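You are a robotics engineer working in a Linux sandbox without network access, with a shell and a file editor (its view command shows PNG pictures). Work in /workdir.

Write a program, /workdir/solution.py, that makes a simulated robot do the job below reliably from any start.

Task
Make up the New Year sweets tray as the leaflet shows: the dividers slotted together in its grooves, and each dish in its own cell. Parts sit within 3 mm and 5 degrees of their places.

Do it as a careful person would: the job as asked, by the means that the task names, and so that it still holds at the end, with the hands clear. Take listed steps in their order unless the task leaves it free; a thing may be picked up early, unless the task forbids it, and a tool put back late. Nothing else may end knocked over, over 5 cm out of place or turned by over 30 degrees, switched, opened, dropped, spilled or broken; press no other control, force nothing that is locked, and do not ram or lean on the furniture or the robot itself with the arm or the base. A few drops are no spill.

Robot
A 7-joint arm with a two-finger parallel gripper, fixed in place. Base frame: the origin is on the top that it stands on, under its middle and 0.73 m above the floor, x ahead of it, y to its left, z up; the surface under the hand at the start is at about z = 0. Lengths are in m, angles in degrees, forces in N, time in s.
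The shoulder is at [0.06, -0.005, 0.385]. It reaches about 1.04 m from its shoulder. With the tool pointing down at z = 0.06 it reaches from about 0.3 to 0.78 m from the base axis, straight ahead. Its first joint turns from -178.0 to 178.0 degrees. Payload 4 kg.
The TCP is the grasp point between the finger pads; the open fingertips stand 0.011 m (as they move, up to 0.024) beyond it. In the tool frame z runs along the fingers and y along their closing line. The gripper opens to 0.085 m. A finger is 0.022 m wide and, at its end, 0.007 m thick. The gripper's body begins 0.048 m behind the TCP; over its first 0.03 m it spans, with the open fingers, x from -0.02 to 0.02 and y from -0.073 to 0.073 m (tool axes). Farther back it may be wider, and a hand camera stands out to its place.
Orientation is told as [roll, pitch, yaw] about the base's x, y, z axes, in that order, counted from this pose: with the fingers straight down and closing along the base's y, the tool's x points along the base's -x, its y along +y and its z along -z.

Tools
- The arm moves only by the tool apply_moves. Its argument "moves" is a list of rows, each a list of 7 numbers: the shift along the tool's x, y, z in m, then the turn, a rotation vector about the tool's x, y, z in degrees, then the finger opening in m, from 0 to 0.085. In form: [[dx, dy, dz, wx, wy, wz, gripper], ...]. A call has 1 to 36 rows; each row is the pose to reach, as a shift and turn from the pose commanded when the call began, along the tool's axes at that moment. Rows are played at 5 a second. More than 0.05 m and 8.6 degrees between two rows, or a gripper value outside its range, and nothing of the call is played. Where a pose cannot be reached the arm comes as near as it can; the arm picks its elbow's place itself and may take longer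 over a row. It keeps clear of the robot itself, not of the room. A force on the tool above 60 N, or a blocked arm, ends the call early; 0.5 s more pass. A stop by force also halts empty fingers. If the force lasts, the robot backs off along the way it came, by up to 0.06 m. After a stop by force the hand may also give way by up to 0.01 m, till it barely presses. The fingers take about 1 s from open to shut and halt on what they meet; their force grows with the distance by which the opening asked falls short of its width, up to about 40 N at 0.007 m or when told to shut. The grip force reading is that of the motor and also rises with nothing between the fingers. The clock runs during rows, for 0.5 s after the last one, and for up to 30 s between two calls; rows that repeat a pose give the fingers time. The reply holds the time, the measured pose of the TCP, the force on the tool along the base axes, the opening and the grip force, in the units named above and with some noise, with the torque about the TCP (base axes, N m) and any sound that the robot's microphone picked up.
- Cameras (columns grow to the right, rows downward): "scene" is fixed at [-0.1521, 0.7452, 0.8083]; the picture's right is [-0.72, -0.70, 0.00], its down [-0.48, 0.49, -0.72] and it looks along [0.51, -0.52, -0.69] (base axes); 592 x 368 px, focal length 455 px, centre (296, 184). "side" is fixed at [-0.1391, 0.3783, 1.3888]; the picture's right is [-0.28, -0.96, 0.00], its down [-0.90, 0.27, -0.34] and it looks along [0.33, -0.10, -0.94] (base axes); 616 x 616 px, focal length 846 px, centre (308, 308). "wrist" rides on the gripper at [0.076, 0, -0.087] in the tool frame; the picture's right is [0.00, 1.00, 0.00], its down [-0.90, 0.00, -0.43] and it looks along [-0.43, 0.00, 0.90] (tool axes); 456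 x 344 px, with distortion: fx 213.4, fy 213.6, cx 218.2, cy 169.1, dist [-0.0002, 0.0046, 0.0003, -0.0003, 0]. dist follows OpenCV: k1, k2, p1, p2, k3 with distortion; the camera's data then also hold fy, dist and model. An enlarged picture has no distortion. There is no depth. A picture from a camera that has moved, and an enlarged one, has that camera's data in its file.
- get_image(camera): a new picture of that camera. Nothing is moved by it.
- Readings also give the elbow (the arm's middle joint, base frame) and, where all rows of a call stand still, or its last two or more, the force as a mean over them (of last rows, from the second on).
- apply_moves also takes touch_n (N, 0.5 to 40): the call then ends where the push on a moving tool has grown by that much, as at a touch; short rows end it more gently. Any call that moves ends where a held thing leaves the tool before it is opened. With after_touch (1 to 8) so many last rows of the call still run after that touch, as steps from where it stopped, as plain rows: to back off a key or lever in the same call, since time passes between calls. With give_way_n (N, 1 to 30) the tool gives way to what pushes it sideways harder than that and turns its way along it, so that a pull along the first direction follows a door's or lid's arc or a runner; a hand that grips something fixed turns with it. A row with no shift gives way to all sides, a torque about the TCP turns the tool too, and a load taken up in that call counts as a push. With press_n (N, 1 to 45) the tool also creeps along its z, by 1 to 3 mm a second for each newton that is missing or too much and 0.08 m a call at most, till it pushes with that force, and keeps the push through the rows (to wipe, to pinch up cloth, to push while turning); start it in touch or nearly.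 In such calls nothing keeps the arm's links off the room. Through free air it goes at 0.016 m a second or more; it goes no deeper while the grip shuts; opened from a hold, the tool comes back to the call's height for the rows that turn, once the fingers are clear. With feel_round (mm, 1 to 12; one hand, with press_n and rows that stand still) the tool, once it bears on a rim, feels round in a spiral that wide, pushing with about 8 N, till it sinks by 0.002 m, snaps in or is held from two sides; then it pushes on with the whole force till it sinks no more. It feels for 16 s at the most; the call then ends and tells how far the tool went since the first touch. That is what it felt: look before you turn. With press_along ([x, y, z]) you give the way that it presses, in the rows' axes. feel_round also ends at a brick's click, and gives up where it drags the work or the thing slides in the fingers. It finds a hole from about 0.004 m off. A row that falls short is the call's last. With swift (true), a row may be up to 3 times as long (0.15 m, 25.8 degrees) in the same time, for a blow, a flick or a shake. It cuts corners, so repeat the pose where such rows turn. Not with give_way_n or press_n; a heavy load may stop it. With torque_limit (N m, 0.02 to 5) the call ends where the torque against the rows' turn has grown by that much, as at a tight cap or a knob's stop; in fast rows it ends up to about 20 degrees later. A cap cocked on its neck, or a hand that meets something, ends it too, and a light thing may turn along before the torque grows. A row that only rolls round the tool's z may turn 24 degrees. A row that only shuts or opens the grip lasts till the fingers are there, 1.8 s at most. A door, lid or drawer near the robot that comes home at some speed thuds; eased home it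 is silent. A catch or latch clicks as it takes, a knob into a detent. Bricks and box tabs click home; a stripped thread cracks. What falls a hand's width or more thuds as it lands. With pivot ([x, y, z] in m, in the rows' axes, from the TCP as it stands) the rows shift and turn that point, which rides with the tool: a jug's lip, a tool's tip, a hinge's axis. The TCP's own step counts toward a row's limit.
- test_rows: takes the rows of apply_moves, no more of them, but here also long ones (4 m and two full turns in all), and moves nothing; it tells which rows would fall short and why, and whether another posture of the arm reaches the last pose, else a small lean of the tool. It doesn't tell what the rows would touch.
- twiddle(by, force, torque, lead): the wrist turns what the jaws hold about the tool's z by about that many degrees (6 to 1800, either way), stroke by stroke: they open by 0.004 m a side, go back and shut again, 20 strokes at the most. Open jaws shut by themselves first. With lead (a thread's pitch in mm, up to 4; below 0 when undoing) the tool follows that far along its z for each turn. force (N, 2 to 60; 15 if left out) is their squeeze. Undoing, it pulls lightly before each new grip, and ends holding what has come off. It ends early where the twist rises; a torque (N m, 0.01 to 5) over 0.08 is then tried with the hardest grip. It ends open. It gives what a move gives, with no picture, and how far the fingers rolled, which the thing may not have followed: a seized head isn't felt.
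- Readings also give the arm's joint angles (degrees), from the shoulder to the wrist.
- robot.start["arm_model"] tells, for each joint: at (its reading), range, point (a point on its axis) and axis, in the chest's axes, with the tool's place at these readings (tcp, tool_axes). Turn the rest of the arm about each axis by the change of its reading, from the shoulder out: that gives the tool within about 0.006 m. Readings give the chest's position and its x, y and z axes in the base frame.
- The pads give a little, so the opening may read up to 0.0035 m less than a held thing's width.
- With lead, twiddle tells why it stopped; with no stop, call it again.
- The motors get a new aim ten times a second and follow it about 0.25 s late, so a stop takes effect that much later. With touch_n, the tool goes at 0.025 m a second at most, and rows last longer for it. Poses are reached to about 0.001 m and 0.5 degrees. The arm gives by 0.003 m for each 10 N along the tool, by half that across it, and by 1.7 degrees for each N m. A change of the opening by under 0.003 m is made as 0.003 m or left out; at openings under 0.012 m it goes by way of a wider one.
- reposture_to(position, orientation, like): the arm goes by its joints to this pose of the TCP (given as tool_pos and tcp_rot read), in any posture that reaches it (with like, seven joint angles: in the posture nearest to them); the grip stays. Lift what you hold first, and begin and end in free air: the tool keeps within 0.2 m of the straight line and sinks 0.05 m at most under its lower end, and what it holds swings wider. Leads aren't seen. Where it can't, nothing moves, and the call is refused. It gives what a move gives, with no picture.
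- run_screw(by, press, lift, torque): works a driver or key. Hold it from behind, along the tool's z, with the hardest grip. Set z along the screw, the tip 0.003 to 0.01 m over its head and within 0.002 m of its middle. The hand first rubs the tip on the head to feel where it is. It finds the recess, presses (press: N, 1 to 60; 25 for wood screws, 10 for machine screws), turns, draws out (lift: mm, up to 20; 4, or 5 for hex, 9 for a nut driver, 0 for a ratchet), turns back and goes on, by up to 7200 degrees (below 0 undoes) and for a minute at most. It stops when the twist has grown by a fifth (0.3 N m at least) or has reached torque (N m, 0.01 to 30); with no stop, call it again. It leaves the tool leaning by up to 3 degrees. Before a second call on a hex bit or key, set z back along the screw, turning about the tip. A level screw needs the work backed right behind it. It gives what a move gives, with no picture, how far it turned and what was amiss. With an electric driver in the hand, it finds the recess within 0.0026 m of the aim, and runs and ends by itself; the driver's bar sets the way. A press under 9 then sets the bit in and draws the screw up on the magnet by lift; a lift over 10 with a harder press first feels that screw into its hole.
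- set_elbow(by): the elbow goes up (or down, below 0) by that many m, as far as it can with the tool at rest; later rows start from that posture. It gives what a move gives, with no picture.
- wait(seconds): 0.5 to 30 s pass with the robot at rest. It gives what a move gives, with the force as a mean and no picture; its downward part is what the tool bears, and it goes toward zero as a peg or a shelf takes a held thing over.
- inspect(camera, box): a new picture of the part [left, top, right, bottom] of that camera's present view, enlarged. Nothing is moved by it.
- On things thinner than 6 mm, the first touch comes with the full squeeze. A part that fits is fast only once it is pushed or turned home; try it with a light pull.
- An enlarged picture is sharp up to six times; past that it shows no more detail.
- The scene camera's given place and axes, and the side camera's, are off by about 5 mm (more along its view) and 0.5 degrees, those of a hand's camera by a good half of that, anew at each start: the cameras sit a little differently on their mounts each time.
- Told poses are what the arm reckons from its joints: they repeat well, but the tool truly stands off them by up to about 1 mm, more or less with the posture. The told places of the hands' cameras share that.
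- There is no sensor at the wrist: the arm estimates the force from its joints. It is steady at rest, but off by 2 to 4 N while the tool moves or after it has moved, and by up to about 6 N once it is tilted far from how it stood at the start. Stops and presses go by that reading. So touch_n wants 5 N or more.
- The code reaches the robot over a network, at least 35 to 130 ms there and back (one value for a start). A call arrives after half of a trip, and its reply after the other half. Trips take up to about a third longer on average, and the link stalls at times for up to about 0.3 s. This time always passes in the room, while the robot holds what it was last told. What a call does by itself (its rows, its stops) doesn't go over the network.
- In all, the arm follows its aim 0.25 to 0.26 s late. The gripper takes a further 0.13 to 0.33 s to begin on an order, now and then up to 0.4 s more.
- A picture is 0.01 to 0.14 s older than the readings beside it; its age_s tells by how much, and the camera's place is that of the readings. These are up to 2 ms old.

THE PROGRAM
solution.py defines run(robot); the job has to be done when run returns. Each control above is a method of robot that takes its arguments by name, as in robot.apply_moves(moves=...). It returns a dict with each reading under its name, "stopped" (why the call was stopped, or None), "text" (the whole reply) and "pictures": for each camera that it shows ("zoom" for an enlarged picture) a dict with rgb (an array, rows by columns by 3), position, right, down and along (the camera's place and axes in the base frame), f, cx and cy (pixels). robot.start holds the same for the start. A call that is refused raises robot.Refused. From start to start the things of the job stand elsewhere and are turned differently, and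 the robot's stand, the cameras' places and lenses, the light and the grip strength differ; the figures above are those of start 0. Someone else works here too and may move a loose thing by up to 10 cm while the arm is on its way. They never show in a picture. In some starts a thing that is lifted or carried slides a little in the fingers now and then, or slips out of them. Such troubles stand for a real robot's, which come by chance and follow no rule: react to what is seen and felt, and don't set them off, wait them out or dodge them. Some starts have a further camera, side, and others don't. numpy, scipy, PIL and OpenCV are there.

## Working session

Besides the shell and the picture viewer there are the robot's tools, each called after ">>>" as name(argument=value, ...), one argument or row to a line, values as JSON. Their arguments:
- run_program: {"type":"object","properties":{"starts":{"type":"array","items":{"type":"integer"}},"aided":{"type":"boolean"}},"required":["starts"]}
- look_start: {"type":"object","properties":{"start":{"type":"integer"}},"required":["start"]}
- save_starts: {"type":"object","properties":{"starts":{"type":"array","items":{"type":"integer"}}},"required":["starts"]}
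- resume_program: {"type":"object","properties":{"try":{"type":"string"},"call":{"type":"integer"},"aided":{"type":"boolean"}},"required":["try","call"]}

Start 0 reads:
time: 0.0
tool_pos: [0.4242, 0.1694, 0.2874]
tcp_rot: [0.0, -0.1, 0.1]
wrist_force: [0.0, 0.0, 0.0]
wrist_torque: [0.0, 0.0, 0.0]
grip_width: 0.0852
gripper_force: 0.1
joint angles: [-2.5, 25.0, -37.7, 104.4, 18.2, 56.7, 137.3]
elbow: [0.2341, -0.0142, 0.768]
chest position: [0.0001, -0.0, 0.3848]
chest axes: [[1.0, 0.0, 0.0], [0.0, 1.0, 0.0], [0.0, 0.0, 1.0]]
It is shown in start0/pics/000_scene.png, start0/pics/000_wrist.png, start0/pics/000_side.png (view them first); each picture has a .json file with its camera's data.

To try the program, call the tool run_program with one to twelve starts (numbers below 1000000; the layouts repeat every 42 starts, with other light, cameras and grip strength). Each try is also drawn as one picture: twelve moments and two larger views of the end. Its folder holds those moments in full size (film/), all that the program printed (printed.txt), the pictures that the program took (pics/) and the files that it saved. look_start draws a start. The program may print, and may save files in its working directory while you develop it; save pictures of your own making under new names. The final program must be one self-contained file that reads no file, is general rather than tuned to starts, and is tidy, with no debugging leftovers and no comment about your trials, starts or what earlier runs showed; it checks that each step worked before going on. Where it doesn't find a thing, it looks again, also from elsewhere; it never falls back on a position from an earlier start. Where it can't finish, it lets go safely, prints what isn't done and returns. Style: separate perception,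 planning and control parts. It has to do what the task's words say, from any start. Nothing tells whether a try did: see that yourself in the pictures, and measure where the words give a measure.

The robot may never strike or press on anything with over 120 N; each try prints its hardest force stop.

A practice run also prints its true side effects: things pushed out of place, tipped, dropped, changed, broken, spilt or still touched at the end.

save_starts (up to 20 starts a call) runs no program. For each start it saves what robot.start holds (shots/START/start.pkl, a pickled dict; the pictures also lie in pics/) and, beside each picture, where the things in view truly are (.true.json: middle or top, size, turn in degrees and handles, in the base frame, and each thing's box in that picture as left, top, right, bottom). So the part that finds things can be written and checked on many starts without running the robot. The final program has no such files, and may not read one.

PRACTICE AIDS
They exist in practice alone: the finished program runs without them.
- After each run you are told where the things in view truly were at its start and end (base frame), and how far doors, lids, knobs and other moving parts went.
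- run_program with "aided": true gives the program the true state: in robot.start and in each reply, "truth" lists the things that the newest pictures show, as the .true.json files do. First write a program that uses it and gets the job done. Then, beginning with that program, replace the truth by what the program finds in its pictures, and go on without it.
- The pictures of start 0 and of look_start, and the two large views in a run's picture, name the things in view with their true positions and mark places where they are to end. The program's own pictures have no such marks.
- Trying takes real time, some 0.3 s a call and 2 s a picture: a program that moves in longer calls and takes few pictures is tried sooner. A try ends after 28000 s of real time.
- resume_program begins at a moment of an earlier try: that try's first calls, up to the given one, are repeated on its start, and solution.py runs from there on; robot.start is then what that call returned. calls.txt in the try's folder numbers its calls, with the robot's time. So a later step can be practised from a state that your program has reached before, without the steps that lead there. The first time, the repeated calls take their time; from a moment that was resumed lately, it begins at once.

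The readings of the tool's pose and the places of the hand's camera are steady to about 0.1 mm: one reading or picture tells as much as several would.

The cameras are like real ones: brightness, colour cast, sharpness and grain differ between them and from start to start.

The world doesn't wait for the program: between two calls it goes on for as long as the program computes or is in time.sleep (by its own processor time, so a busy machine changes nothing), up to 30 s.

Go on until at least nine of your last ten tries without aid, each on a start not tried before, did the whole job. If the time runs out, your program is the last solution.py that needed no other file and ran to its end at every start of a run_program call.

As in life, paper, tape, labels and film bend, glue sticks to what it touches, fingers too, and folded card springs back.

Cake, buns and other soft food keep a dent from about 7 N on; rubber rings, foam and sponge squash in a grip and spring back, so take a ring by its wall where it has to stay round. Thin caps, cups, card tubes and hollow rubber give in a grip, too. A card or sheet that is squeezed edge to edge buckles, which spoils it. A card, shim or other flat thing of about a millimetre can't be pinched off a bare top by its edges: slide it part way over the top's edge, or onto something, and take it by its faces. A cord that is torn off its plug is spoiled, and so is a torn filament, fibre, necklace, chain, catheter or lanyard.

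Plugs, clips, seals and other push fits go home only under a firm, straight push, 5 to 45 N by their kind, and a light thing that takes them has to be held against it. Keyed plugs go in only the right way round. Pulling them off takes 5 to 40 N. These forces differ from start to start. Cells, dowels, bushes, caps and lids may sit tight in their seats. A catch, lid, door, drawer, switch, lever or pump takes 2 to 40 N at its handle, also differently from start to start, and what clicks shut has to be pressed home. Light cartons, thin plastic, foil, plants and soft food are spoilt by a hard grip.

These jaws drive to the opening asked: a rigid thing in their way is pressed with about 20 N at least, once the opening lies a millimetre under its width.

```bash
cd /workdir; ls -laR . | head -50; cat start0/pics/*.json; nproc; free -g; python3 -V; python3 -c "import cv2, scipy, numpy; print(cv2.__version__, scipy.__version__, numpy.__version__)"
```

```text
.:
total 16
drwxr-xr-x  4 agent agent 4096 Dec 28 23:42 .
drwxr-xr-x 22 root  root  4096 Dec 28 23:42 ..
drwxr-xr-x  2 agent agent 4096 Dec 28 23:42 pics
drwxr-xr-x  3 agent agent 4096 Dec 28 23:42 start0

./pics:
total 8
drwxr-xr-x 2 agent agent 4096 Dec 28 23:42 .
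drwxr-xr-x 4 agent agent 4096 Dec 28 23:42 ..

./start0:
total 12
drwxr-xr-x 3 agent agent 4096 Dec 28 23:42 .
drwxr-xr-x 4 agent agent 4096 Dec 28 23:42 ..
drwxr-xr-x 2 agent agent 4096 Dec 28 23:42 pics

./start0/pics:
total 1172
drwxr-xr-x 2 agent agent   4096 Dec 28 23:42 .
drwxr-xr-x 3 agent agent   4096 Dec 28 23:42 ..
-rw-r--r-- 1 agent agent    199 Jan  1  1970 000_scene.json
-rw-r--r-- 1 agent agent 389430 Jan  1  1970 000_scene.png
-rw-r--r-- 1 agent agent    196 Jan  1  1970 000_side.json
-rw-r--r-- 1 agent agent 553788 Jan  1  1970 000_side.png
-rw-r--r-- 1 agent agent    275 Jan  1  1970 000_wrist.json
-rw-r--r-- 1 agent agent 225842 Jan  1  1970 000_wrist.png
{"position": [-0.1521, 0.7452, 0.8083], "right": [-0.7154, -0.6987, 0.0], "down": [-0.4818, 0.4933, -0.7242], "along": [0.506, -0.5181, -0.6896], "f": 455.2, "cx": 296.0, "cy": 184.0, "age_s": 0.086}{"position": [-0.1391, 0.3783, 1.3888], "right": [-0.285, -0.9585, 0.0], "down": [-0.9014, 0.268, -0.3402], "along": [0.3261, -0.097, -0.9404], "f": 846.2, "cx": 308.0, "cy": 308.0, "age_s": 0.09}{"position": [0.3485, 0.1682, 0.3735], "right": [-0.0002, 1.0, 0.0018], "down": [0.9021, -0.0006, 0.4315], "along": [0.4315, 0.0016, -0.9021], "f": 213.4, "cx": 218.2, "cy": 169.1, "fy": 213.6, "dist": [-0.0002, 0.0046, 0.0003, -0.0003, 0], "model": "radial", "age_s": 0.085}2
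               total        used        free      shared  buff/cache   available
Mem:               3           0           3           0           0           3
Swap:              0           0           0
Python 3.13.15
4.12.0 1.16.1 2.3.5
```

View /workdir/start0/pics/000_scene.png

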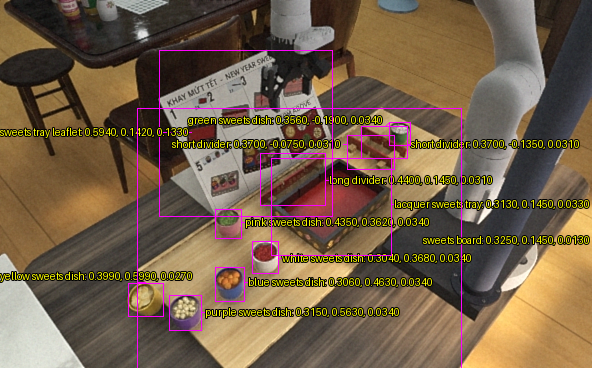

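View /workdir/start0/pics/000_wrist.png

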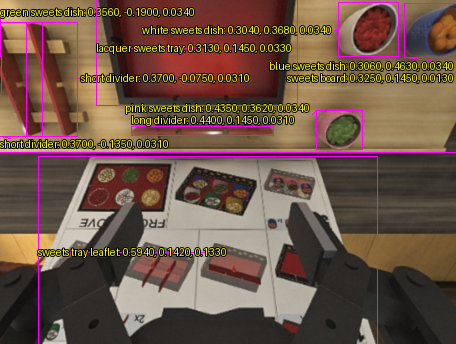

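View /workdir/start0/pics/000_side.png

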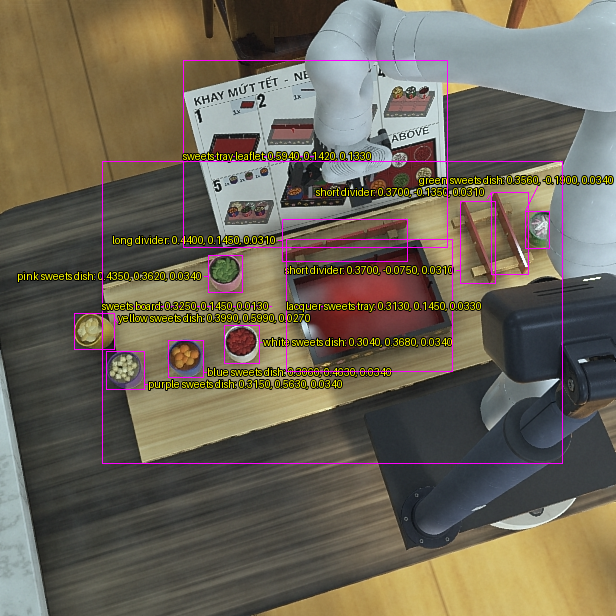

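>>> save_starts(
  starts=[0,1,2,3,4,5,6,7,8,9,10,11,12,13,14,15,16,17,18,19],
)

```text
shots/0: start.pkl, pics/000_scene.true.json, pics/000_wrist.true.json, pics/000_side.true.json
shots/1: start.pkl, pics/000_scene.true.json, pics/000_wrist.true.json, pics/000_side.true.json
shots/2: start.pkl, pics/000_scene.true.json, pics/000_wrist.true.json, pics/000_side.true.json
shots/3: start.pkl, pics/000_scene.true.json, pics/000_wrist.true.json, pics/000_side.true.json
shots/4: start.pkl, pics/000_scene.true.json, pics/000_wrist.true.json, pics/000_side.true.json
shots/5: start.pkl, pics/000_scene.true.json, pics/000_wrist.true.json, pics/000_side.true.json
shots/6: start.pkl, pics/000_scene.true.json, pics/000_wrist.true.json, pics/000_side.true.json
shots/7: start.pkl, pics/000_scene.true.json, pics/000_wrist.true.json, pics/000_side.true.json
shots/8: start.pkl, pics/000_scene.true.json, pics/000_wrist.true.json, pics/000_side.true.json
shots/9: start.pkl, pics/000_scene.true.json, pics/000_wrist.true.json, pics/000_side.true.json
shots/10: start.pkl, pics/000_scene.true.json, pics/000_wrist.true.json, pics/000_side.true.json
shots/11: start.pkl, pics/000_scene.true.json, pics/000_wrist.true.json, pics/000_side.true.json
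shots/12: start.pkl, pics/000_scene.true.json, pics/000_wrist.true.json, pics/000_side.true.json
shots/13: start.pkl, pics/000_scene.true.json, pics/000_wrist.true.json, pics/000_side.true.json
shots/14: start.pkl, pics/000_scene.true.json, pics/000_wrist.true.json, pics/000_side.true.json
shots/15: start.pkl, pics/000_scene.true.json, pics/000_wrist.true.json, pics/000_side.true.json
shots/16: start.pkl, pics/000_scene.true.json, pics/000_wrist.true.json, pics/000_side.true.json
shots/17: start.pkl, pics/000_scene.true.json, pics/000_wrist.true.json, pics/000_side.true.json
shots/18: start.pkl, pics/000_scene.true.json, pics/000_wrist.true.json, pics/000_side.true.json
shots/19: start.pkl, pics/000_scene.true.json, pics/000_wrist.true.json, pics/000_side.true.json
```

```bash
cd /workdir; ls shots/0 shots/0/pics; python3 -c "
import pickle,json
s=pickle.load(open('shots/0/start.pkl','rb'))
for k,v in s.items():
    if k=='pictures':
        for c,p in v.items(): print(c,{a:(b if a!='rgb' else b.shape) for a,b in p.items()})
    else: print(k,repr(v))
"; cat shots/0/pics/000_side.true.json
```

```text
shots/0:
pics
start.pkl

shots/0/pics:
000_scene.json
000_scene.png
000_scene.true.json
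000_side.json
000_side.png
000_side.true.json
000_wrist.json
000_wrist.png
000_wrist.true.json
stopped None
text 'time: 0.0\ntool_pos: [0.4242, 0.1694, 0.2874]\ntcp_rot: [0.0, -0.1, 0.1]\nwrist_force: [0.0, 0.0, 0.0]\nwrist_torque: [0.0, 0.0, 0.0]\ngrip_width: 0.0852\ngripper_force: 0.1\njoint angles: [-2.5, 25.0, -37.7, 104.4, 18.2, 56.7, 137.3]\nelbow: [0.2341, -0.0142, 0.768]\nchest position: [0.0001, -0.0, 0.3848]\nchest axes: [[1.0, 0.0, 0.0], [0.0, 1.0, 0.0], [0.0, 0.0, 1.0]]'
time 0.0
tool_pos [0.4242, 0.1694, 0.2874]
tcp_rot [0.0, -0.1, 0.1]
wrist_force [0.0, 0.0, 0.0]
wrist_torque [0.0, 0.0, 0.0]
grip_width 0.0852
gripper_force 0.1
joint angles [-2.5, 25.0, -37.7, 104.4, 18.2, 56.7, 137.3]
elbow [0.2341, -0.0142, 0.768]
chest position [0.0001, -0.0, 0.3848]
chest axes [[1.0, 0.0, 0.0], [0.0, 1.0, 0.0], [0.0, 0.0, 1.0]]
scene {'position': array([-0.1521,  0.7452,  0.8083]), 'right': array([-0.7154, -0.6987,  0.    ]), 'down': array([-0.4818,  0.4933, -0.7242]), 'along': array([ 0.506 , -0.5181, -0.6896]), 'f': 455.2, 'cx': 296.0, 'cy': 184.0, 'age_s': 0.086, 'rgb': (368, 592, 3)}
wrist {'position': array([0.3485, 0.1682, 0.3735]), 'right': array([-2.0e-04,  1.0e+00,  1.8e-03]), 'down': array([ 9.021e-01, -6.000e-04,  4.315e-01]), 'along': array([ 0.4315,  0.0016, -0.9021]), 'f': 213.4, 'cx': 218.2, 'cy': 169.1, 'fy': 213.6, 'dist': array([-0.0002,  0.0046,  0.0003, -0.0003,  0.    ]), 'model': 'radial', 'age_s': 0.085, 'rgb': (344, 456, 3)}
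side {'position': array([-0.1391,  0.3783,  1.3888]), 'right': array([-0.285 , -0.9585,  0.    ]), 'down': array([-0.9014,  0.268 , -0.3402]), 'along': array([ 0.3261, -0.097 , -0.9404]), 'f': 846.2, 'cx': 308.0, 'cy': 308.0, 'age_s': 0.09, 'rgb': (616, 616, 3)}
arm_model {'at': [-2.47, 25.03, -37.73, 104.36, 18.17, 56.65, 137.29], 'range': [[-175.0, 175.0], [-126.0, 126.0], [-175.0, 175.0], [2.0, 145.0], [-175.0, 175.0], [-117.0, 117.0], [-175.0, 175.0]], 'point': [[0.06, 0.0, -0.1283], [0.0598, -0.0054, 0.0], [0.1484, -0.0156, 0.1907], [0.234, -0.0142, 0.3829], [0.3588, 0.1091, 0.2702], [0.4237, 0.1693, 0.212], [0.4239, 0.1693, 0.0446]], 'axis': [[0.0, 0.0, 1.0], [0.0431, 0.9991, 0.0], [-0.4227, 0.0182, -0.9061], [-0.5199, 0.814, 0.259], [-0.6143, -0.5669, 0.5488], [-0.6791, 0.7341, -0.0018], [-0.002, 0.0006, 1.0]], 'slides': [False, False, False, False, False, False, False], 'tcp': [0.4242, 0.1693, -0.0975], 'tool_axes': [[-1.0, -0.0011, -0.002], [-0.0011, 1.0, -0.0006], [0.002, -0.0006, -1.0]]}
{"time_s": 0.0, "things": [{"name": "long divider", "centre": [0.44, 0.145, 0.031], "size": [0.227, 0.005, 0.03], "yaw": -90.0, "tilt": 0, "foot_top_z": [0.016, 0.046], "box": [282, 219, 407, 261]}, {"name": "short divider", "centre": [0.37, -0.075, 0.031], "size": [0.152, 0.005, 0.03], "yaw": 0.0, "tilt": 0, "foot_top_z": [0.016, 0.046], "box": [460, 201, 495, 283]}, {"name": "short divider", "centre": [0.37, -0.135, 0.031], "size": [0.152, 0.005, 0.03], "yaw": 0.0, "tilt": 0, "foot_top_z": [0.016, 0.046], "box": [491, 192, 528, 274]}, {"name": "yellow sweets dish", "centre": [0.399, 0.599, 0.027], "size": [0.056, 0.056, 0.044], "yaw": -175.0, "tilt": 18, "foot_top_z": [-0.003, 0.058], "box": [74, 313, 114, 349]}, {"name": "green sweets dish", "centre": [0.356, -0.19, 0.034],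 "size": [0.056, 0.056, 0.044], "yaw": -56.0, "tilt": 0, "foot_top_z": [0.012, 0.056], "box": [525, 211, 549, 248]}, {"name": "white sweets dish", "centre": [0.304, 0.368, 0.034], "size": [0.056, 0.056, 0.044], "yaw": -36.0, "tilt": 0, "foot_top_z": [0.012, 0.056], "box": [224, 325, 259, 363]}, {"name": "blue sweets dish", "centre": [0.306, 0.463, 0.034], "size": [0.056, 0.056, 0.044], "yaw": 161.0, "tilt": 0, "foot_top_z": [0.012, 0.056], "box": [168, 340, 203, 377]}, {"name": "pink sweets dish", "centre": [0.435, 0.362, 0.034], "size": [0.056, 0.056, 0.044], "yaw": 143.0, "tilt": 0, "foot_top_z": [0.012, 0.056], "box": [208, 255, 242, 292]}, {"name": "purple sweets dish", "centre": [0.315, 0.563, 0.034], "size": [0.056, 0.056, 0.044], "yaw": -163.0, "tilt": 0, "foot_top_z": [0.012, 0.056], "box": [106, 351, 144, 389]}, {"name": "sweets tray leaflet", "centre": [0.594, 0.142, 0.133], "size": [0.42, 0.193, 0.265], "yaw": -90.0, "tilt": 0, "foot_top_z": [0.0, 0.265], "box": [183, 60, 447, 247]}, {"name": "lacquer sweets tray", "centre": [0.313, 0.145, 0.033], "size": [0.24, 0.165, 0.042], "yaw": -90.0, "tilt": 0, "foot_top_z": [0.012, 0.054], "box": [286, 239, 452, 371]}, {"name": "sweets board", "centre": [0.325, 0.145, 0.013], "size": [0.86, 0.32, 0.026], "yaw": -90.0, "tilt": 0, "foot_top_z": [0.0, 0.026], "box": [102, 161, 562, 463]}]}
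```

```bash
cd /workdir; cat > dumptruth.py <<'E'
import pickle,json,glob,sys
for s in map(int,sys.argv[1:]):
    st=pickle.load(open(f'shots/{s}/start.pkl','rb'))
    th={}
    for f in sorted(glob.glob(f'shots/{s}/pics/*.true.json')):
        for t in json.load(open(f))['things']:
            th[(t['name'],tuple(t['centre']))]=t
    print('==',s,st['tool_pos'],st['tcp_rot'],{c:(p['rgb'].shape[:2],p['position'].round(2).tolist(),round(p['f'])) for c,p in st['pictures'].items()})
    for k,t in sorted(th.items()):
        print('   ',t['name'],t['centre'],t['size'],t['yaw'],t['tilt'],t['foot_top_z'],{a:b for a,b in t.items() if a not in('name','centre','size','yaw','tilt','foot_top_z','box')} or '')
E
python3 dumptruth.py 1 2 3 4 5 6 7 8 9
```

```text
== 1 [0.481, -0.047, 0.344] [-0.1, 0.0, 0.0] {'scene': ((368, 592), [-0.18, 0.84, 1.22], 506), 'wrist': ((344, 456), [0.41, -0.05, 0.43], 213), 'side': ((616, 616), [0.55, 0.26, 1.06], 499)}
    blue sweets dish [0.429, 0.65, 0.034] [0.056, 0.056, 0.044] -167.0 0 [0.012, 0.056] 
    green sweets dish [0.346, -0.093, 0.034] [0.056, 0.056, 0.044] -95.0 0 [0.012, 0.056] 
    long divider [0.44, 0.245, 0.031] [0.227, 0.005, 0.03] -90.0 0 [0.016, 0.046] 
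    pink sweets dish [0.43, 0.44, 0.034] [0.056, 0.056, 0.044] -90.0 0 [0.012, 0.056] 
    purple sweets dish [0.34, 0.53, 0.034] [0.056, 0.056, 0.044] -90.0 0 [0.012, 0.056] 
    short divider [0.37, -0.035, 0.031] [0.152, 0.005, 0.03] 0.0 0 [0.016, 0.046] 
    short divider [0.37, 0.025, 0.031] [0.152, 0.005, 0.03] 0.0 0 [0.016, 0.046] 
    sweets tray leaflet [0.591, 0.254, 0.133] [0.42, 0.193, 0.265] -90.0 0 [0.0, 0.265] 
    white sweets dish [0.34, 0.44, 0.034] [0.056, 0.056, 0.044] -90.0 0 [0.012, 0.056] 
    yellow sweets dish [0.314, 0.658, 0.034] [0.056, 0.056, 0.044] 40.0 0 [0.012, 0.056] 
== 2 [0.51, 0.0903, 0.3273] [0.0, 0.0, 0.0] {'scene': ((368, 592), [-0.12, 0.81, 0.93], 440), 'wrist': ((344, 456), [0.43, 0.09, 0.41], 213), 'side': ((616, 616), [-0.16, 0.44, 1.43], 782)}
    blue sweets dish [0.321, 0.581, 0.034] [0.056, 0.056, 0.044] -68.0 0 [0.012, 0.056] 
    green sweets dish [0.421, -0.075, 0.034] [0.056, 0.056, 0.044] -156.0 0 [0.012, 0.056] 
    lacquer sweets tray [0.313, 0.295, 0.033] [0.24, 0.165, 0.042] -90.0 0 [0.012, 0.054] 
    long divider [0.44, 0.295, 0.031] [0.227, 0.005, 0.03] -90.0 0 [0.016, 0.046] 
    pink sweets dish [0.42, 0.482, 0.034] [0.056, 0.056, 0.044] -155.0 0 [0.012, 0.056] 
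    purple sweets dish [0.311, 0.67, 0.034] [0.056, 0.056, 0.044] 57.0 0 [0.012, 0.056] 
    short divider [0.37, 0.015, 0.031] [0.152, 0.005, 0.03] 0.0 0 [0.016, 0.046] 
    short divider [0.37, 0.075, 0.031] [0.152, 0.005, 0.03] 0.0 0 [0.016, 0.046] 
    sweets board [0.325, 0.295, 0.013] [0.86, 0.32, 0.026] -90.0 0 [0.0, 0.026] 
    sweets tray leaflet [0.59, 0.295, 0.133] [0.42, 0.193, 0.265] -90.0 0 [0.0, 0.265] 
    white sweets dish [0.34, 0.49, 0.034] [0.056, 0.056, 0.044] -90.0 0 [0.012, 0.056] 
    yellow sweets dish [0.411, 0.78, 0.027] [0.056, 0.056, 0.044] -1.0 89 [-0.012, 0.066] 
== 3 [0.4221, 0.1813, 0.369] [0.0, -0.3, 0.0] {'scene': ((368, 592), [0.03, 0.96, 0.73], 391), 'wrist': ((344, 456), [0.34, 0.18, 0.45], 213), 'side': ((616, 616), [0.15, 0.32, 1.09], 509)}
    blue sweets dish [0.347, 0.65, 0.034] [0.056, 0.056, 0.044] 80.0 0 [0.012, 0.056] 
    green sweets dish [0.357, -0.095, 0.034] [0.056, 0.056, 0.044] -54.0 0 [0.012, 0.056] 
    lacquer sweets tray [0.313, 0.245, 0.033] [0.24, 0.165, 0.042] -90.0 0 [0.012, 0.054] 
    long divider [0.44, 0.245, 0.031] [0.227, 0.005, 0.03] -90.0 0 [0.016, 0.046] 
    pink sweets dish [0.416, 0.442, 0.034] [0.056, 0.056, 0.044] 93.0 0 [0.012, 0.056] 
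    purple sweets dish [0.324, 0.547, 0.034] [0.056, 0.056, 0.044] 6.0 0 [0.012, 0.056] 
    short divider [0.37, -0.035, 0.031] [0.152, 0.005, 0.03] 0.0 0 [0.016, 0.046] 
    short divider [0.37, 0.025, 0.031] [0.152, 0.005, 0.03] 0.0 0 [0.016, 0.046] 
    sweets board [0.325, 0.245, 0.013] [0.86, 0.32, 0.026] -90.0 0 [0.0, 0.026] 
    sweets tray leaflet [0.593, 0.228, 0.133] [0.42, 0.193, 0.265] -90.0 0 [0.0, 0.265] 
    white sweets dish [0.34, 0.44, 0.034] [0.056, 0.056, 0.044] -90.0 0 [0.012, 0.056] 
    yellow sweets dish [0.43, 0.53, 0.034] [0.056, 0.056, 0.044] -90.0 0 [0.012, 0.056] 
== 4 [0.423, 0.1549, 0.3115] [0.0, -0.1, 0.0] {'scene': ((368, 592), [-0.14, 1.01, 0.69], 430), 'wrist': ((344, 456), [0.35, 0.15, 0.4], 213), 'side': ((616, 616), [0.09, 0.27, 1.17], 541)}
    blue sweets dish [0.349, 0.729, 0.027] [0.056, 0.056, 0.044] 4.0 89 [-0.006, 0.06] 
    green sweets dish [0.42, -0.181, 0.034] [0.056, 0.056, 0.044] -17.0 0 [0.012, 0.056] 
    lacquer sweets tray [0.313, 0.245, 0.033] [0.24, 0.165, 0.042] -90.0 0 [0.012, 0.054] 
    long divider [0.44, 0.245, 0.031] [0.227, 0.005, 0.03] -90.0 0 [0.016, 0.046] 
    pink sweets dish [0.43, 0.44, 0.034] [0.056, 0.056, 0.044] -90.0 0 [0.012, 0.056] 
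    purple sweets dish [0.312, 0.586, 0.034] [0.056, 0.056, 0.044] 167.0 0 [0.012, 0.056] 
    short divider [0.37, -0.035, 0.031] [0.152, 0.005, 0.03] 0.0 0 [0.016, 0.046] 
    short divider [0.37, 0.025, 0.031] [0.152, 0.005, 0.03] 0.0 0 [0.016, 0.046] 
    sweets board [0.325, 0.245, 0.013] [0.86, 0.32, 0.026] -90.0 0 [0.0, 0.026] 
    sweets tray leaflet [0.59, 0.245, 0.133] [0.42, 0.193, 0.265] -90.0 0 [0.0, 0.265] 
    white sweets dish [0.34, 0.44, 0.034] [0.056, 0.056, 0.044] -90.0 0 [0.012, 0.056] 
    yellow sweets dish [0.43, 0.53, 0.034] [0.056, 0.056, 0.044] -90.0 0 [0.012, 0.056] 
== 5 [0.4045, 0.3635, 0.2762] [0.0, 0.0, -0.1] {'scene': ((368, 592), [-0.26, 1.01, 1.02], 506), 'wrist': ((344, 456), [0.33, 0.36, 0.36], 213), 'side': ((616, 616), [0.29, 0.31, 1.46], 725)}
    blue sweets dish [0.35, 0.456, 0.034] [0.056, 0.056, 0.044] 25.0 0 [0.012, 0.056] 
    green sweets dish [0.319, -0.195, 0.034] [0.056, 0.056, 0.044] -167.0 0 [0.012, 0.056] 
    lacquer sweets tray [0.313, 0.145, 0.033] [0.24, 0.165, 0.042] -90.0 0 [0.012, 0.054] 
    long divider [0.44, 0.145, 0.031] [0.227, 0.005, 0.03] -90.0 0 [0.016, 0.046] 
    pink sweets dish [0.43, 0.34, 0.034] [0.056, 0.056, 0.044] -90.0 0 [0.012, 0.056] 
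    purple sweets dish [0.34, 0.627, 0.027] [0.056, 0.056, 0.044] -2.0 89 [-0.006, 0.06] 
    short divider [0.37, -0.135, 0.031] [0.152, 0.005, 0.03] 0.0 0 [0.016, 0.046] 
    short divider [0.37, -0.075, 0.031] [0.152, 0.005, 0.03] 0.0 0 [0.016, 0.046] 
    sweets board [0.325, 0.145, 0.013] [0.86, 0.32, 0.026] -90.0 0 [0.0, 0.026] 
    sweets tray leaflet [0.59, 0.145, 0.133] [0.42, 0.193, 0.265] -90.0 0 [0.0, 0.265] 
    white sweets dish [0.304, 0.333, 0.034] [0.056, 0.056, 0.044] -153.0 0 [0.012, 0.056] 
    yellow sweets dish [0.449, 0.517, 0.034] [0.056, 0.056, 0.044] 25.0 0 [0.012, 0.056] 
== 6 [0.5438, 0.0062, 0.2773] [0.0, -0.1, 0.0] {'scene': ((368, 592), [0.04, 1.06, 0.79], 375), 'wrist': ((344, 456), [0.47, 0.01, 0.36], 213), 'side': ((616, 616), [0.25, 0.32, 1.14], 507)}
    blue sweets dish [0.448, 0.771, 0.034] [0.056, 0.056, 0.044] 51.0 0 [0.012, 0.056] 
    green sweets dish [0.45, -0.021, 0.034] [0.056, 0.056, 0.044] -69.0 0 [0.012, 0.056] 
    long divider [0.44, 0.345, 0.031] [0.227, 0.005, 0.03] -90.0 0 [0.016, 0.046] 
    pink sweets dish [0.43, 0.54, 0.034] [0.056, 0.056, 0.044] -90.0 0 [0.012, 0.056] 
    purple sweets dish [0.411, 0.626, 0.034] [0.056, 0.056, 0.044] -121.0 0 [0.012, 0.056] 
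    short divider [0.37, 0.065, 0.031] [0.152, 0.005, 0.03] 0.0 0 [0.016, 0.046] 
    short divider [0.37, 0.125, 0.031] [0.152, 0.005, 0.03] 0.0 0 [0.016, 0.046] 
    sweets tray leaflet [0.59, 0.345, 0.133] [0.42, 0.193, 0.265] -90.0 0 [0.0, 0.265] 
    white sweets dish [0.355, 0.517, 0.034] [0.056, 0.056, 0.044] 85.0 0 [0.012, 0.056] 
    yellow sweets dish [0.309, 0.76, 0.034] [0.056, 0.056, 0.044] -29.0 0 [0.012, 0.056] 
== 7 [0.2694, 0.4752, 0.3223] [0.1, 0.0, 0.0] {'scene': ((368, 592), [0.76, 0.5, 0.96], 445), 'wrist': ((344, 456), [0.19, 0.48, 0.41], 213), 'side': ((616, 616), [-0.33, -0.57, 1.56], 846)}
    blue sweets dish [0.418, 0.617, 0.034] [0.056, 0.056, 0.044] 2.0 0 [0.012, 0.056] 
    green sweets dish [0.437, -0.161, 0.034] [0.056, 0.056, 0.044] -76.0 0 [0.012, 0.056] 
    lacquer sweets tray [0.313, 0.195, 0.033] [0.24, 0.165, 0.042] -90.0 0 [0.012, 0.054] 
    long divider [0.44, 0.195, 0.031] [0.227, 0.005, 0.03] -90.0 0 [0.016, 0.046] 
    pink sweets dish [0.43, 0.39, 0.034] [0.056, 0.056, 0.044] -90.0 0 [0.012, 0.056] 
    purple sweets dish [0.326, 0.594, 0.034] [0.056, 0.056, 0.044] -115.0 0 [0.012, 0.056] 
    short divider [0.37, -0.085, 0.031] [0.152, 0.005, 0.03] 0.0 0 [0.016, 0.046] 
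    short divider [0.37, -0.025, 0.031] [0.152, 0.005, 0.03] 0.0 0 [0.016, 0.046] 
    sweets board [0.325, 0.195, 0.013] [0.86, 0.32, 0.026] -90.0 0 [0.0, 0.026] 
    white sweets dish [0.326, 0.406, 0.034] [0.056, 0.056, 0.044] 96.0 0 [0.012, 0.056] 
    yellow sweets dish [0.422, 0.464, 0.034] [0.056, 0.056, 0.044] -104.0 0 [0.012, 0.056] 
== 8 [0.5132, 0.1082, 0.2696] [0.0, 0.0, 0.0] {'scene': ((368, 592), [-0.3, 0.79, 1.25], 506), 'wrist': ((344, 456), [0.44, 0.11, 0.36], 213), 'side': ((616, 616), [0.38, 0.56, 1.11], 528)}
    blue sweets dish [0.377, 0.673, 0.034] [0.056, 0.056, 0.044] -147.0 0 [0.012, 0.056] 
    green sweets dish [0.416, -0.207, 0.028] [0.056, 0.056, 0.044] -73.0 19 [-0.005, 0.06] 
    lacquer sweets tray [0.313, 0.245, 0.033] [0.24, 0.165, 0.042] -90.0 0 [0.012, 0.054] 
    long divider [0.44, 0.245, 0.031] [0.227, 0.005, 0.03] -90.0 0 [0.016, 0.046] 
    pink sweets dish [0.43, 0.44, 0.034] [0.056, 0.056, 0.044] -90.0 0 [0.012, 0.056] 
    purple sweets dish [0.34, 0.53, 0.034] [0.056, 0.056, 0.044] -90.0 0 [0.012, 0.056] 
    short divider [0.37, -0.035, 0.031] [0.152, 0.005, 0.03] 0.0 0 [0.016, 0.046] 
    short divider [0.37, 0.025, 0.031] [0.152, 0.005, 0.03] 0.0 0 [0.016, 0.046] 
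    sweets board [0.325, 0.245, 0.013] [0.86, 0.32, 0.026] -90.0 0 [0.0, 0.026] 
    sweets tray leaflet [0.59, 0.245, 0.133] [0.42, 0.193, 0.265] -90.0 0 [0.0, 0.265] 
    white sweets dish [0.34, 0.44, 0.034] [0.056, 0.056, 0.044] -90.0 0 [0.012, 0.056] 
    yellow sweets dish [0.43, 0.53, 0.034] [0.056, 0.056, 0.044] -90.0 0 [0.012, 0.056] 
== 9 [0.4142, 0.352, 0.3413] [0.0, 0.0, -0.1] {'scene': ((368, 592), [0.03, 0.8, 0.94], 340), 'wrist': ((344, 456), [0.34, 0.35, 0.43], 213), 'side': ((616, 616), [0.69, 0.35, 1.43], 694)}
    blue sweets dish [0.334, 0.674, 0.034] [0.056, 0.056, 0.044] 180.0 0 [0.012, 0.056] 
    green sweets dish [0.413, -0.141, 0.034] [0.056, 0.056, 0.044] -32.0 0 [0.012, 0.056] 
    lacquer sweets tray [0.313, 0.245, 0.033] [0.24, 0.165, 0.042] -90.0 0 [0.012, 0.054] 
    long divider [0.44, 0.245, 0.031] [0.227, 0.005, 0.03] -90.0 0 [0.016, 0.046] 
    pink sweets dish [0.418, 0.429, 0.034] [0.056, 0.056, 0.044] -132.0 0 [0.012, 0.056] 
    purple sweets dish [0.34, 0.53, 0.034] [0.056, 0.056, 0.044] -90.0 0 [0.012, 0.056] 
    short divider [0.37, -0.035, 0.031] [0.152, 0.005, 0.03] 0.0 0 [0.016, 0.046] 
    short divider [0.37, 0.025, 0.031] [0.152, 0.005, 0.03] 0.0 0 [0.016, 0.046] 
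    sweets board [0.325, 0.245, 0.013] [0.86, 0.32, 0.026] -90.0 0 [0.0, 0.026] 
    sweets tray leaflet [0.59, 0.245, 0.133] [0.42, 0.193, 0.265] -90.0 0 [0.0, 0.265] 
    white sweets dish [0.306, 0.449, 0.034] [0.056, 0.056, 0.044] -95.0 0 [0.012, 0.056] 
    yellow sweets dish [0.45, 0.624, 0.034] [0.056, 0.056, 0.044] -60.0 0 [0.012, 0.056] 
```

```bash
cd /workdir; mkdir -p v; cat > mont.py <<'E'
import cv2,numpy as np,sys
def mont(ims,cols,w=None,h=None,labels=None):
    w=w or max(i.shape[1] for i in ims); h=h or max(i.shape[0] for i in ims)
    rows=(len(ims)+cols-1)//cols
    M=np.zeros((rows*h,cols*w,3),np.uint8)
    for k,i in enumerate(ims):
        s=min(w/i.shape[1],h/i.shape[0])
        if abs(s-1)>1e-3: i=cv2.resize(i,None,fx=s,fy=s,interpolation=cv2.INTER_AREA if s<1 else cv2.INTER_CUBIC)
        i=i[:h,:w].copy()
        if labels: cv2.putText(i,str(labels[k]),(4,16),0,0.55,(0,255,255),2)
        M[k//cols*h:k//cols*h+i.shape[0],k%cols*w:k%cols*w+i.shape[1]]=i
    return M
if __name__=='__main__':
    out,cols,w,h=sys.argv[1],*map(int,sys.argv[2:5])
    fs=sys.argv[5:]
    cv2.imwrite(out,mont([cv2.imread(f) for f in fs],cols,w,h,[f.replace('shots/','').replace('pics/','')[-24:-4] for f in fs]))
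E
python3 mont.py v/a.png 3 600 400 shots/{1,2,3,4,5,6,7,8,9}/pics/000_scene.png; python3 mont.py v/b.png 4 456 344 shots/{0,1,2,3,4,5,6,7,8,9,10,11}/pics/000_wrist.png
```

```text
(no output)
```

View /workdir/v/a.png

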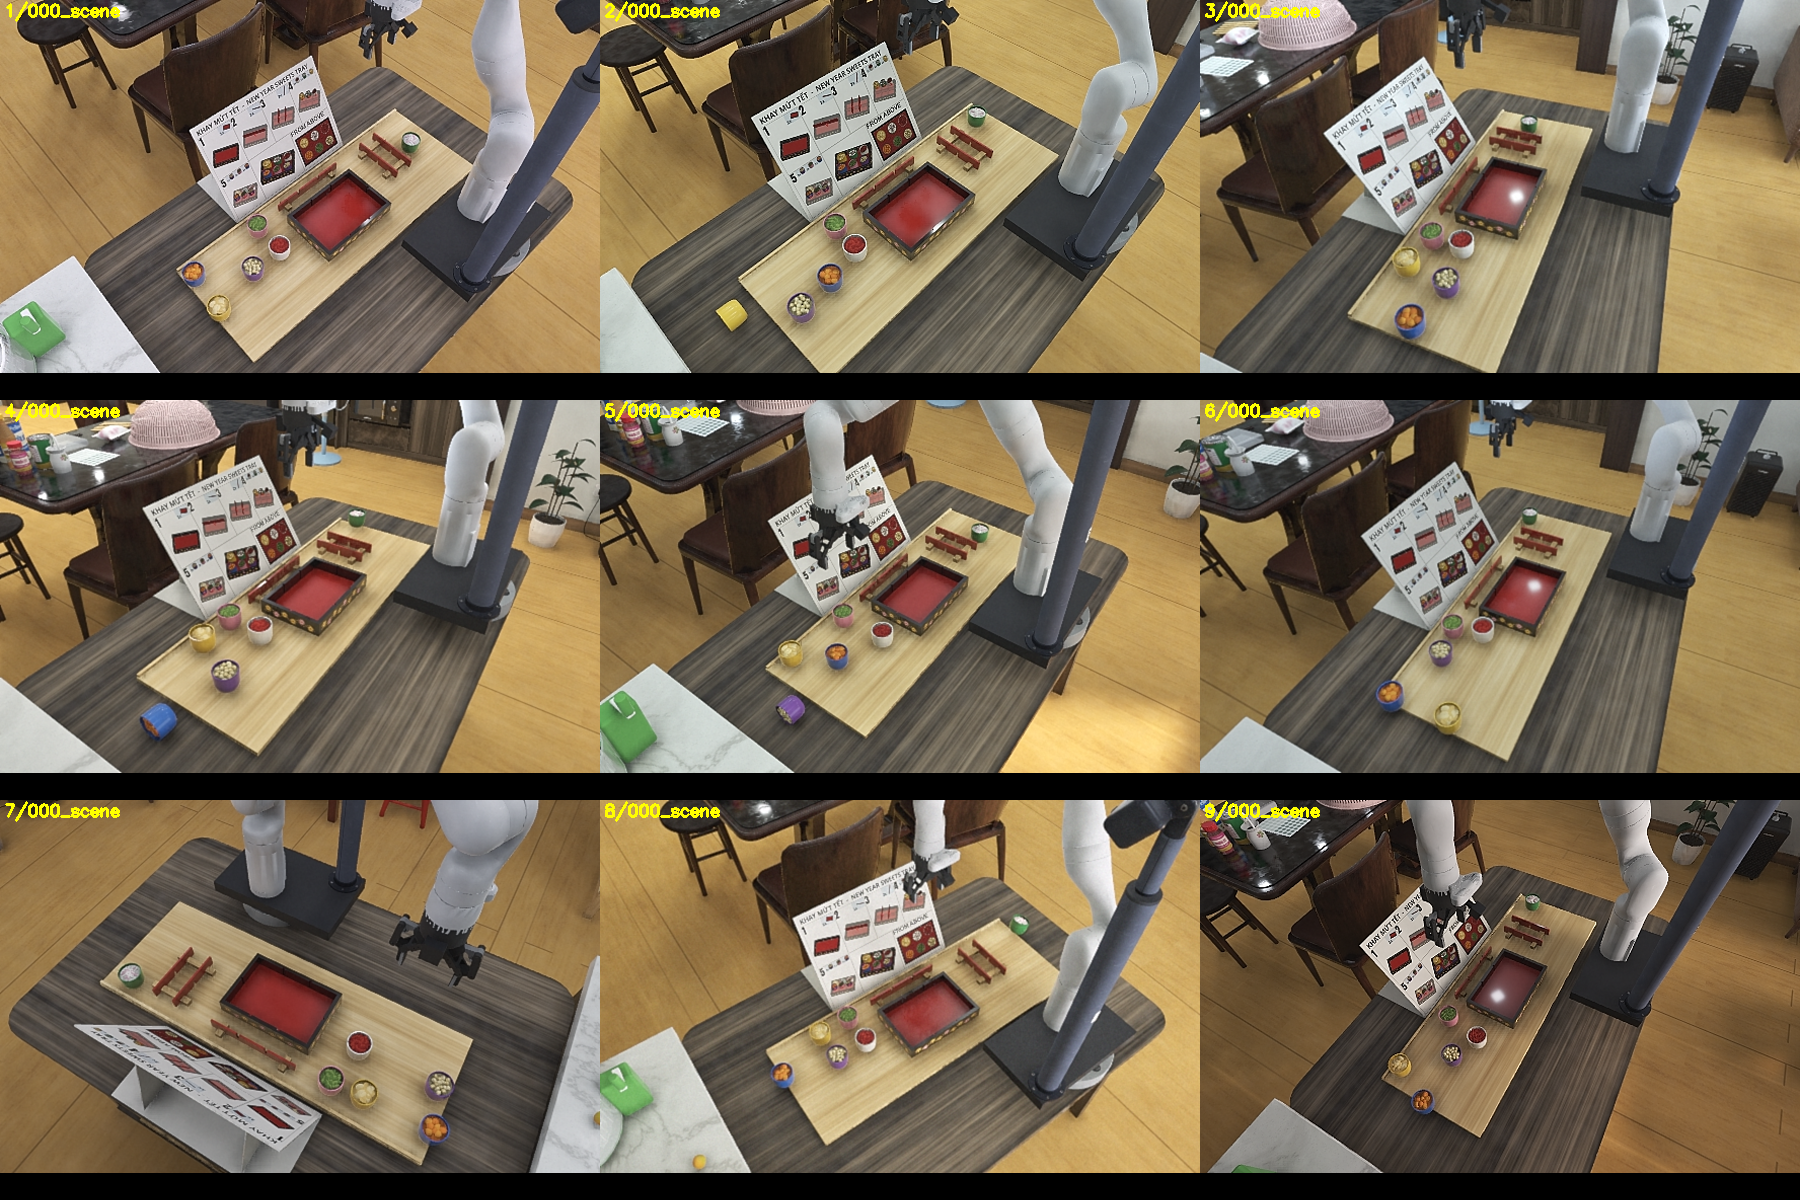

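View /workdir/v/b.png

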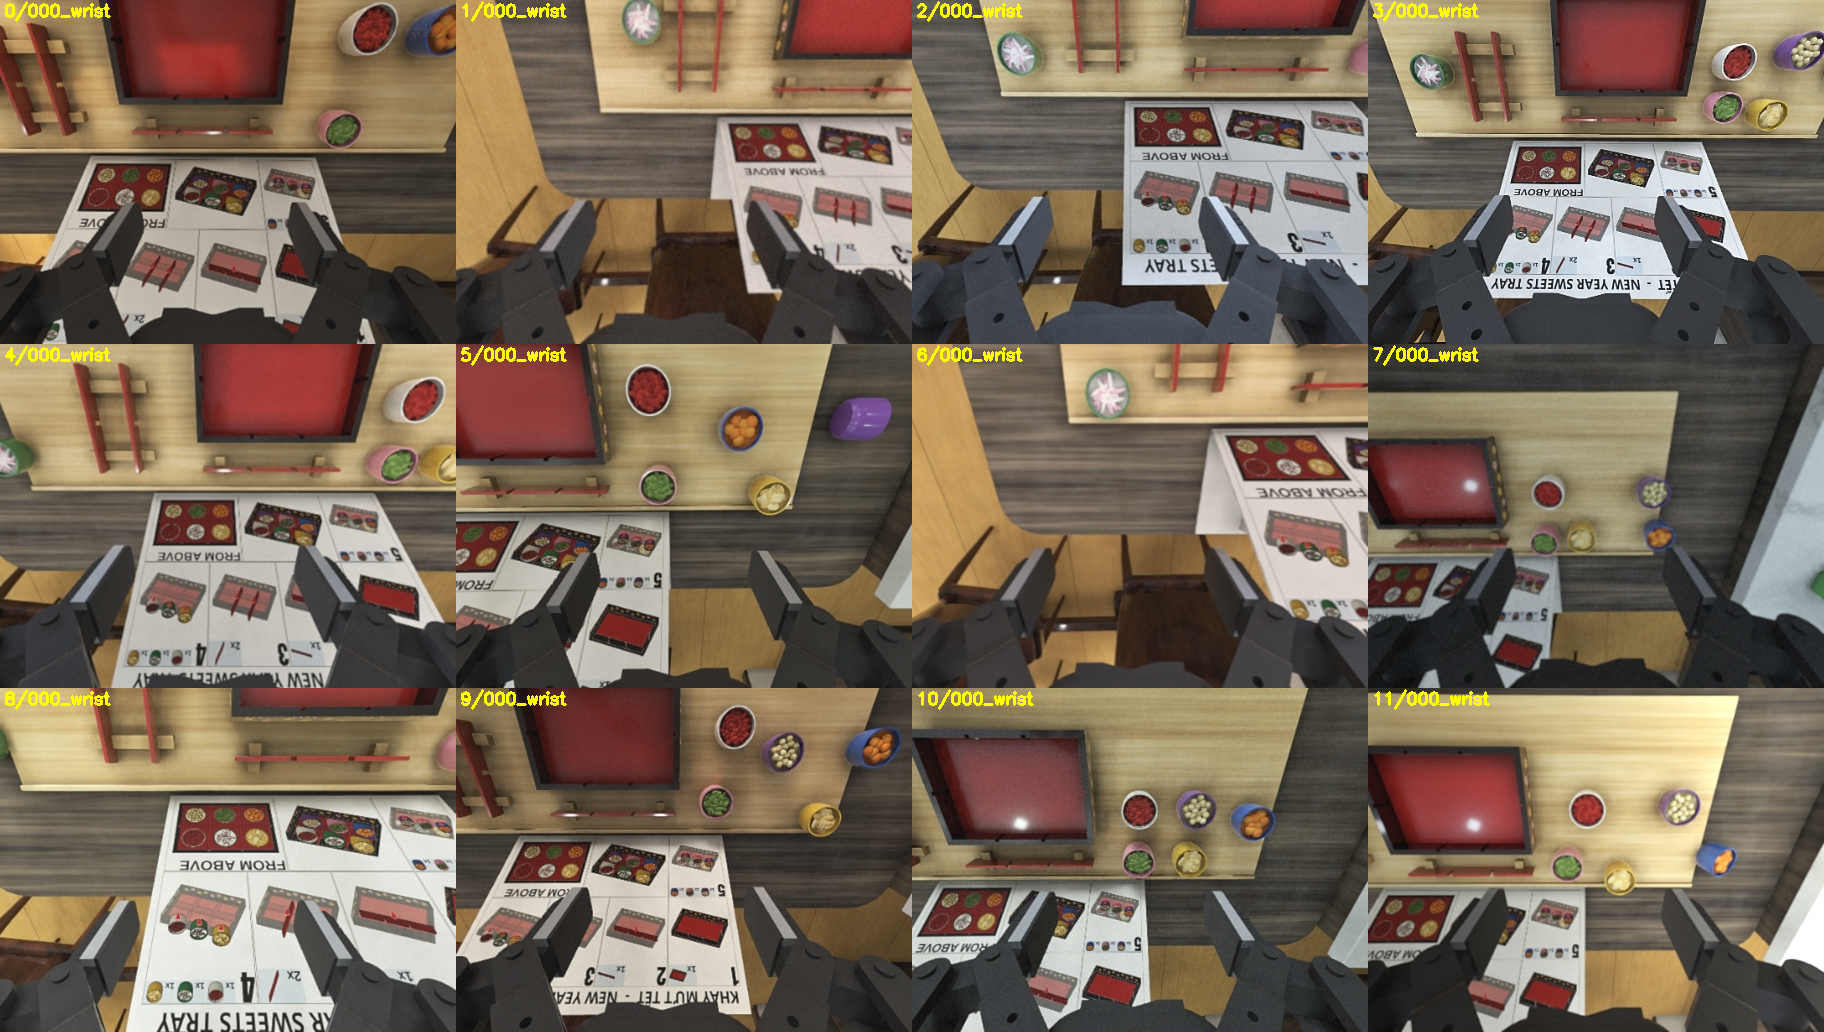

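>>> save_starts(
  starts=[20,21,22,23,24,25,26,27,28,29,30,31,32,33,34,35,36,37,38,39],
)

```text
shots/20: start.pkl, pics/000_scene.true.json, pics/000_wrist.true.json, pics/000_side.true.json
shots/21: start.pkl, pics/000_scene.true.json, pics/000_wrist.true.json, pics/000_side.true.json
shots/22: start.pkl, pics/000_scene.true.json, pics/000_wrist.true.json, pics/000_side.true.json
shots/23: start.pkl, pics/000_scene.true.json, pics/000_wrist.true.json, pics/000_side.true.json
shots/24: start.pkl, pics/000_scene.true.json, pics/000_wrist.true.json, pics/000_side.true.json
shots/25: start.pkl, pics/000_scene.true.json, pics/000_wrist.true.json, pics/000_side.true.json
shots/26: start.pkl, pics/000_scene.true.json, pics/000_wrist.true.json, pics/000_side.true.json
shots/27: start.pkl, pics/000_scene.true.json, pics/000_wrist.true.json, pics/000_side.true.json
shots/28: start.pkl, pics/000_scene.true.json, pics/000_wrist.true.json, pics/000_side.true.json
shots/29: start.pkl, pics/000_scene.true.json, pics/000_wrist.true.json, pics/000_side.true.json
shots/30: start.pkl, pics/000_scene.true.json, pics/000_wrist.true.json, pics/000_side.true.json
shots/31: start.pkl, pics/000_scene.true.json, pics/000_wrist.true.json, pics/000_side.true.json
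shots/32: start.pkl, pics/000_scene.true.json, pics/000_wrist.true.json, pics/000_side.true.json
shots/33: start.pkl, pics/000_scene.true.json, pics/000_wrist.true.json, pics/000_side.true.json
shots/34: start.pkl, pics/000_scene.true.json, pics/000_wrist.true.json, pics/000_side.true.json
shots/35: start.pkl, pics/000_scene.true.json, pics/000_wrist.true.json, pics/000_side.true.json
shots/36: start.pkl, pics/000_scene.true.json, pics/000_wrist.true.json, pics/000_side.true.json
shots/37: start.pkl, pics/000_scene.true.json, pics/000_wrist.true.json, pics/000_side.true.json
shots/38: start.pkl, pics/000_scene.true.json, pics/000_wrist.true.json, pics/000_side.true.json
shots/39: start.pkl, pics/000_scene.true.json, pics/000_wrist.true.json, pics/000_side.true.json
```

>>> save_starts(
  starts=[40,41,42,43,44,46,47,84,86,1000,1001],
)

```text
shots/40: start.pkl, pics/000_scene.true.json, pics/000_wrist.true.json, pics/000_side.true.json
shots/41: start.pkl, pics/000_scene.true.json, pics/000_wrist.true.json, pics/000_side.true.json
shots/42: start.pkl, pics/000_scene.true.json, pics/000_wrist.true.json, pics/000_side.true.json
shots/43: start.pkl, pics/000_scene.true.json, pics/000_wrist.true.json, pics/000_side.true.json
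shots/44: start.pkl, pics/000_scene.true.json, pics/000_wrist.true.json, pics/000_side.true.json
shots/46: start.pkl, pics/000_scene.true.json, pics/000_wrist.true.json, pics/000_side.true.json
shots/47: start.pkl, pics/000_scene.true.json, pics/000_wrist.true.json, pics/000_side.true.json
shots/84: start.pkl, pics/000_scene.true.json, pics/000_wrist.true.json, pics/000_side.true.json
shots/86: start.pkl, pics/000_scene.true.json, pics/000_wrist.true.json, pics/000_side.true.json
shots/1000: start.pkl, pics/000_scene.true.json, pics/000_wrist.true.json, pics/000_side.true.json
shots/1001: start.pkl, pics/000_scene.true.json, pics/000_wrist.true.json, pics/000_side.true.json
```

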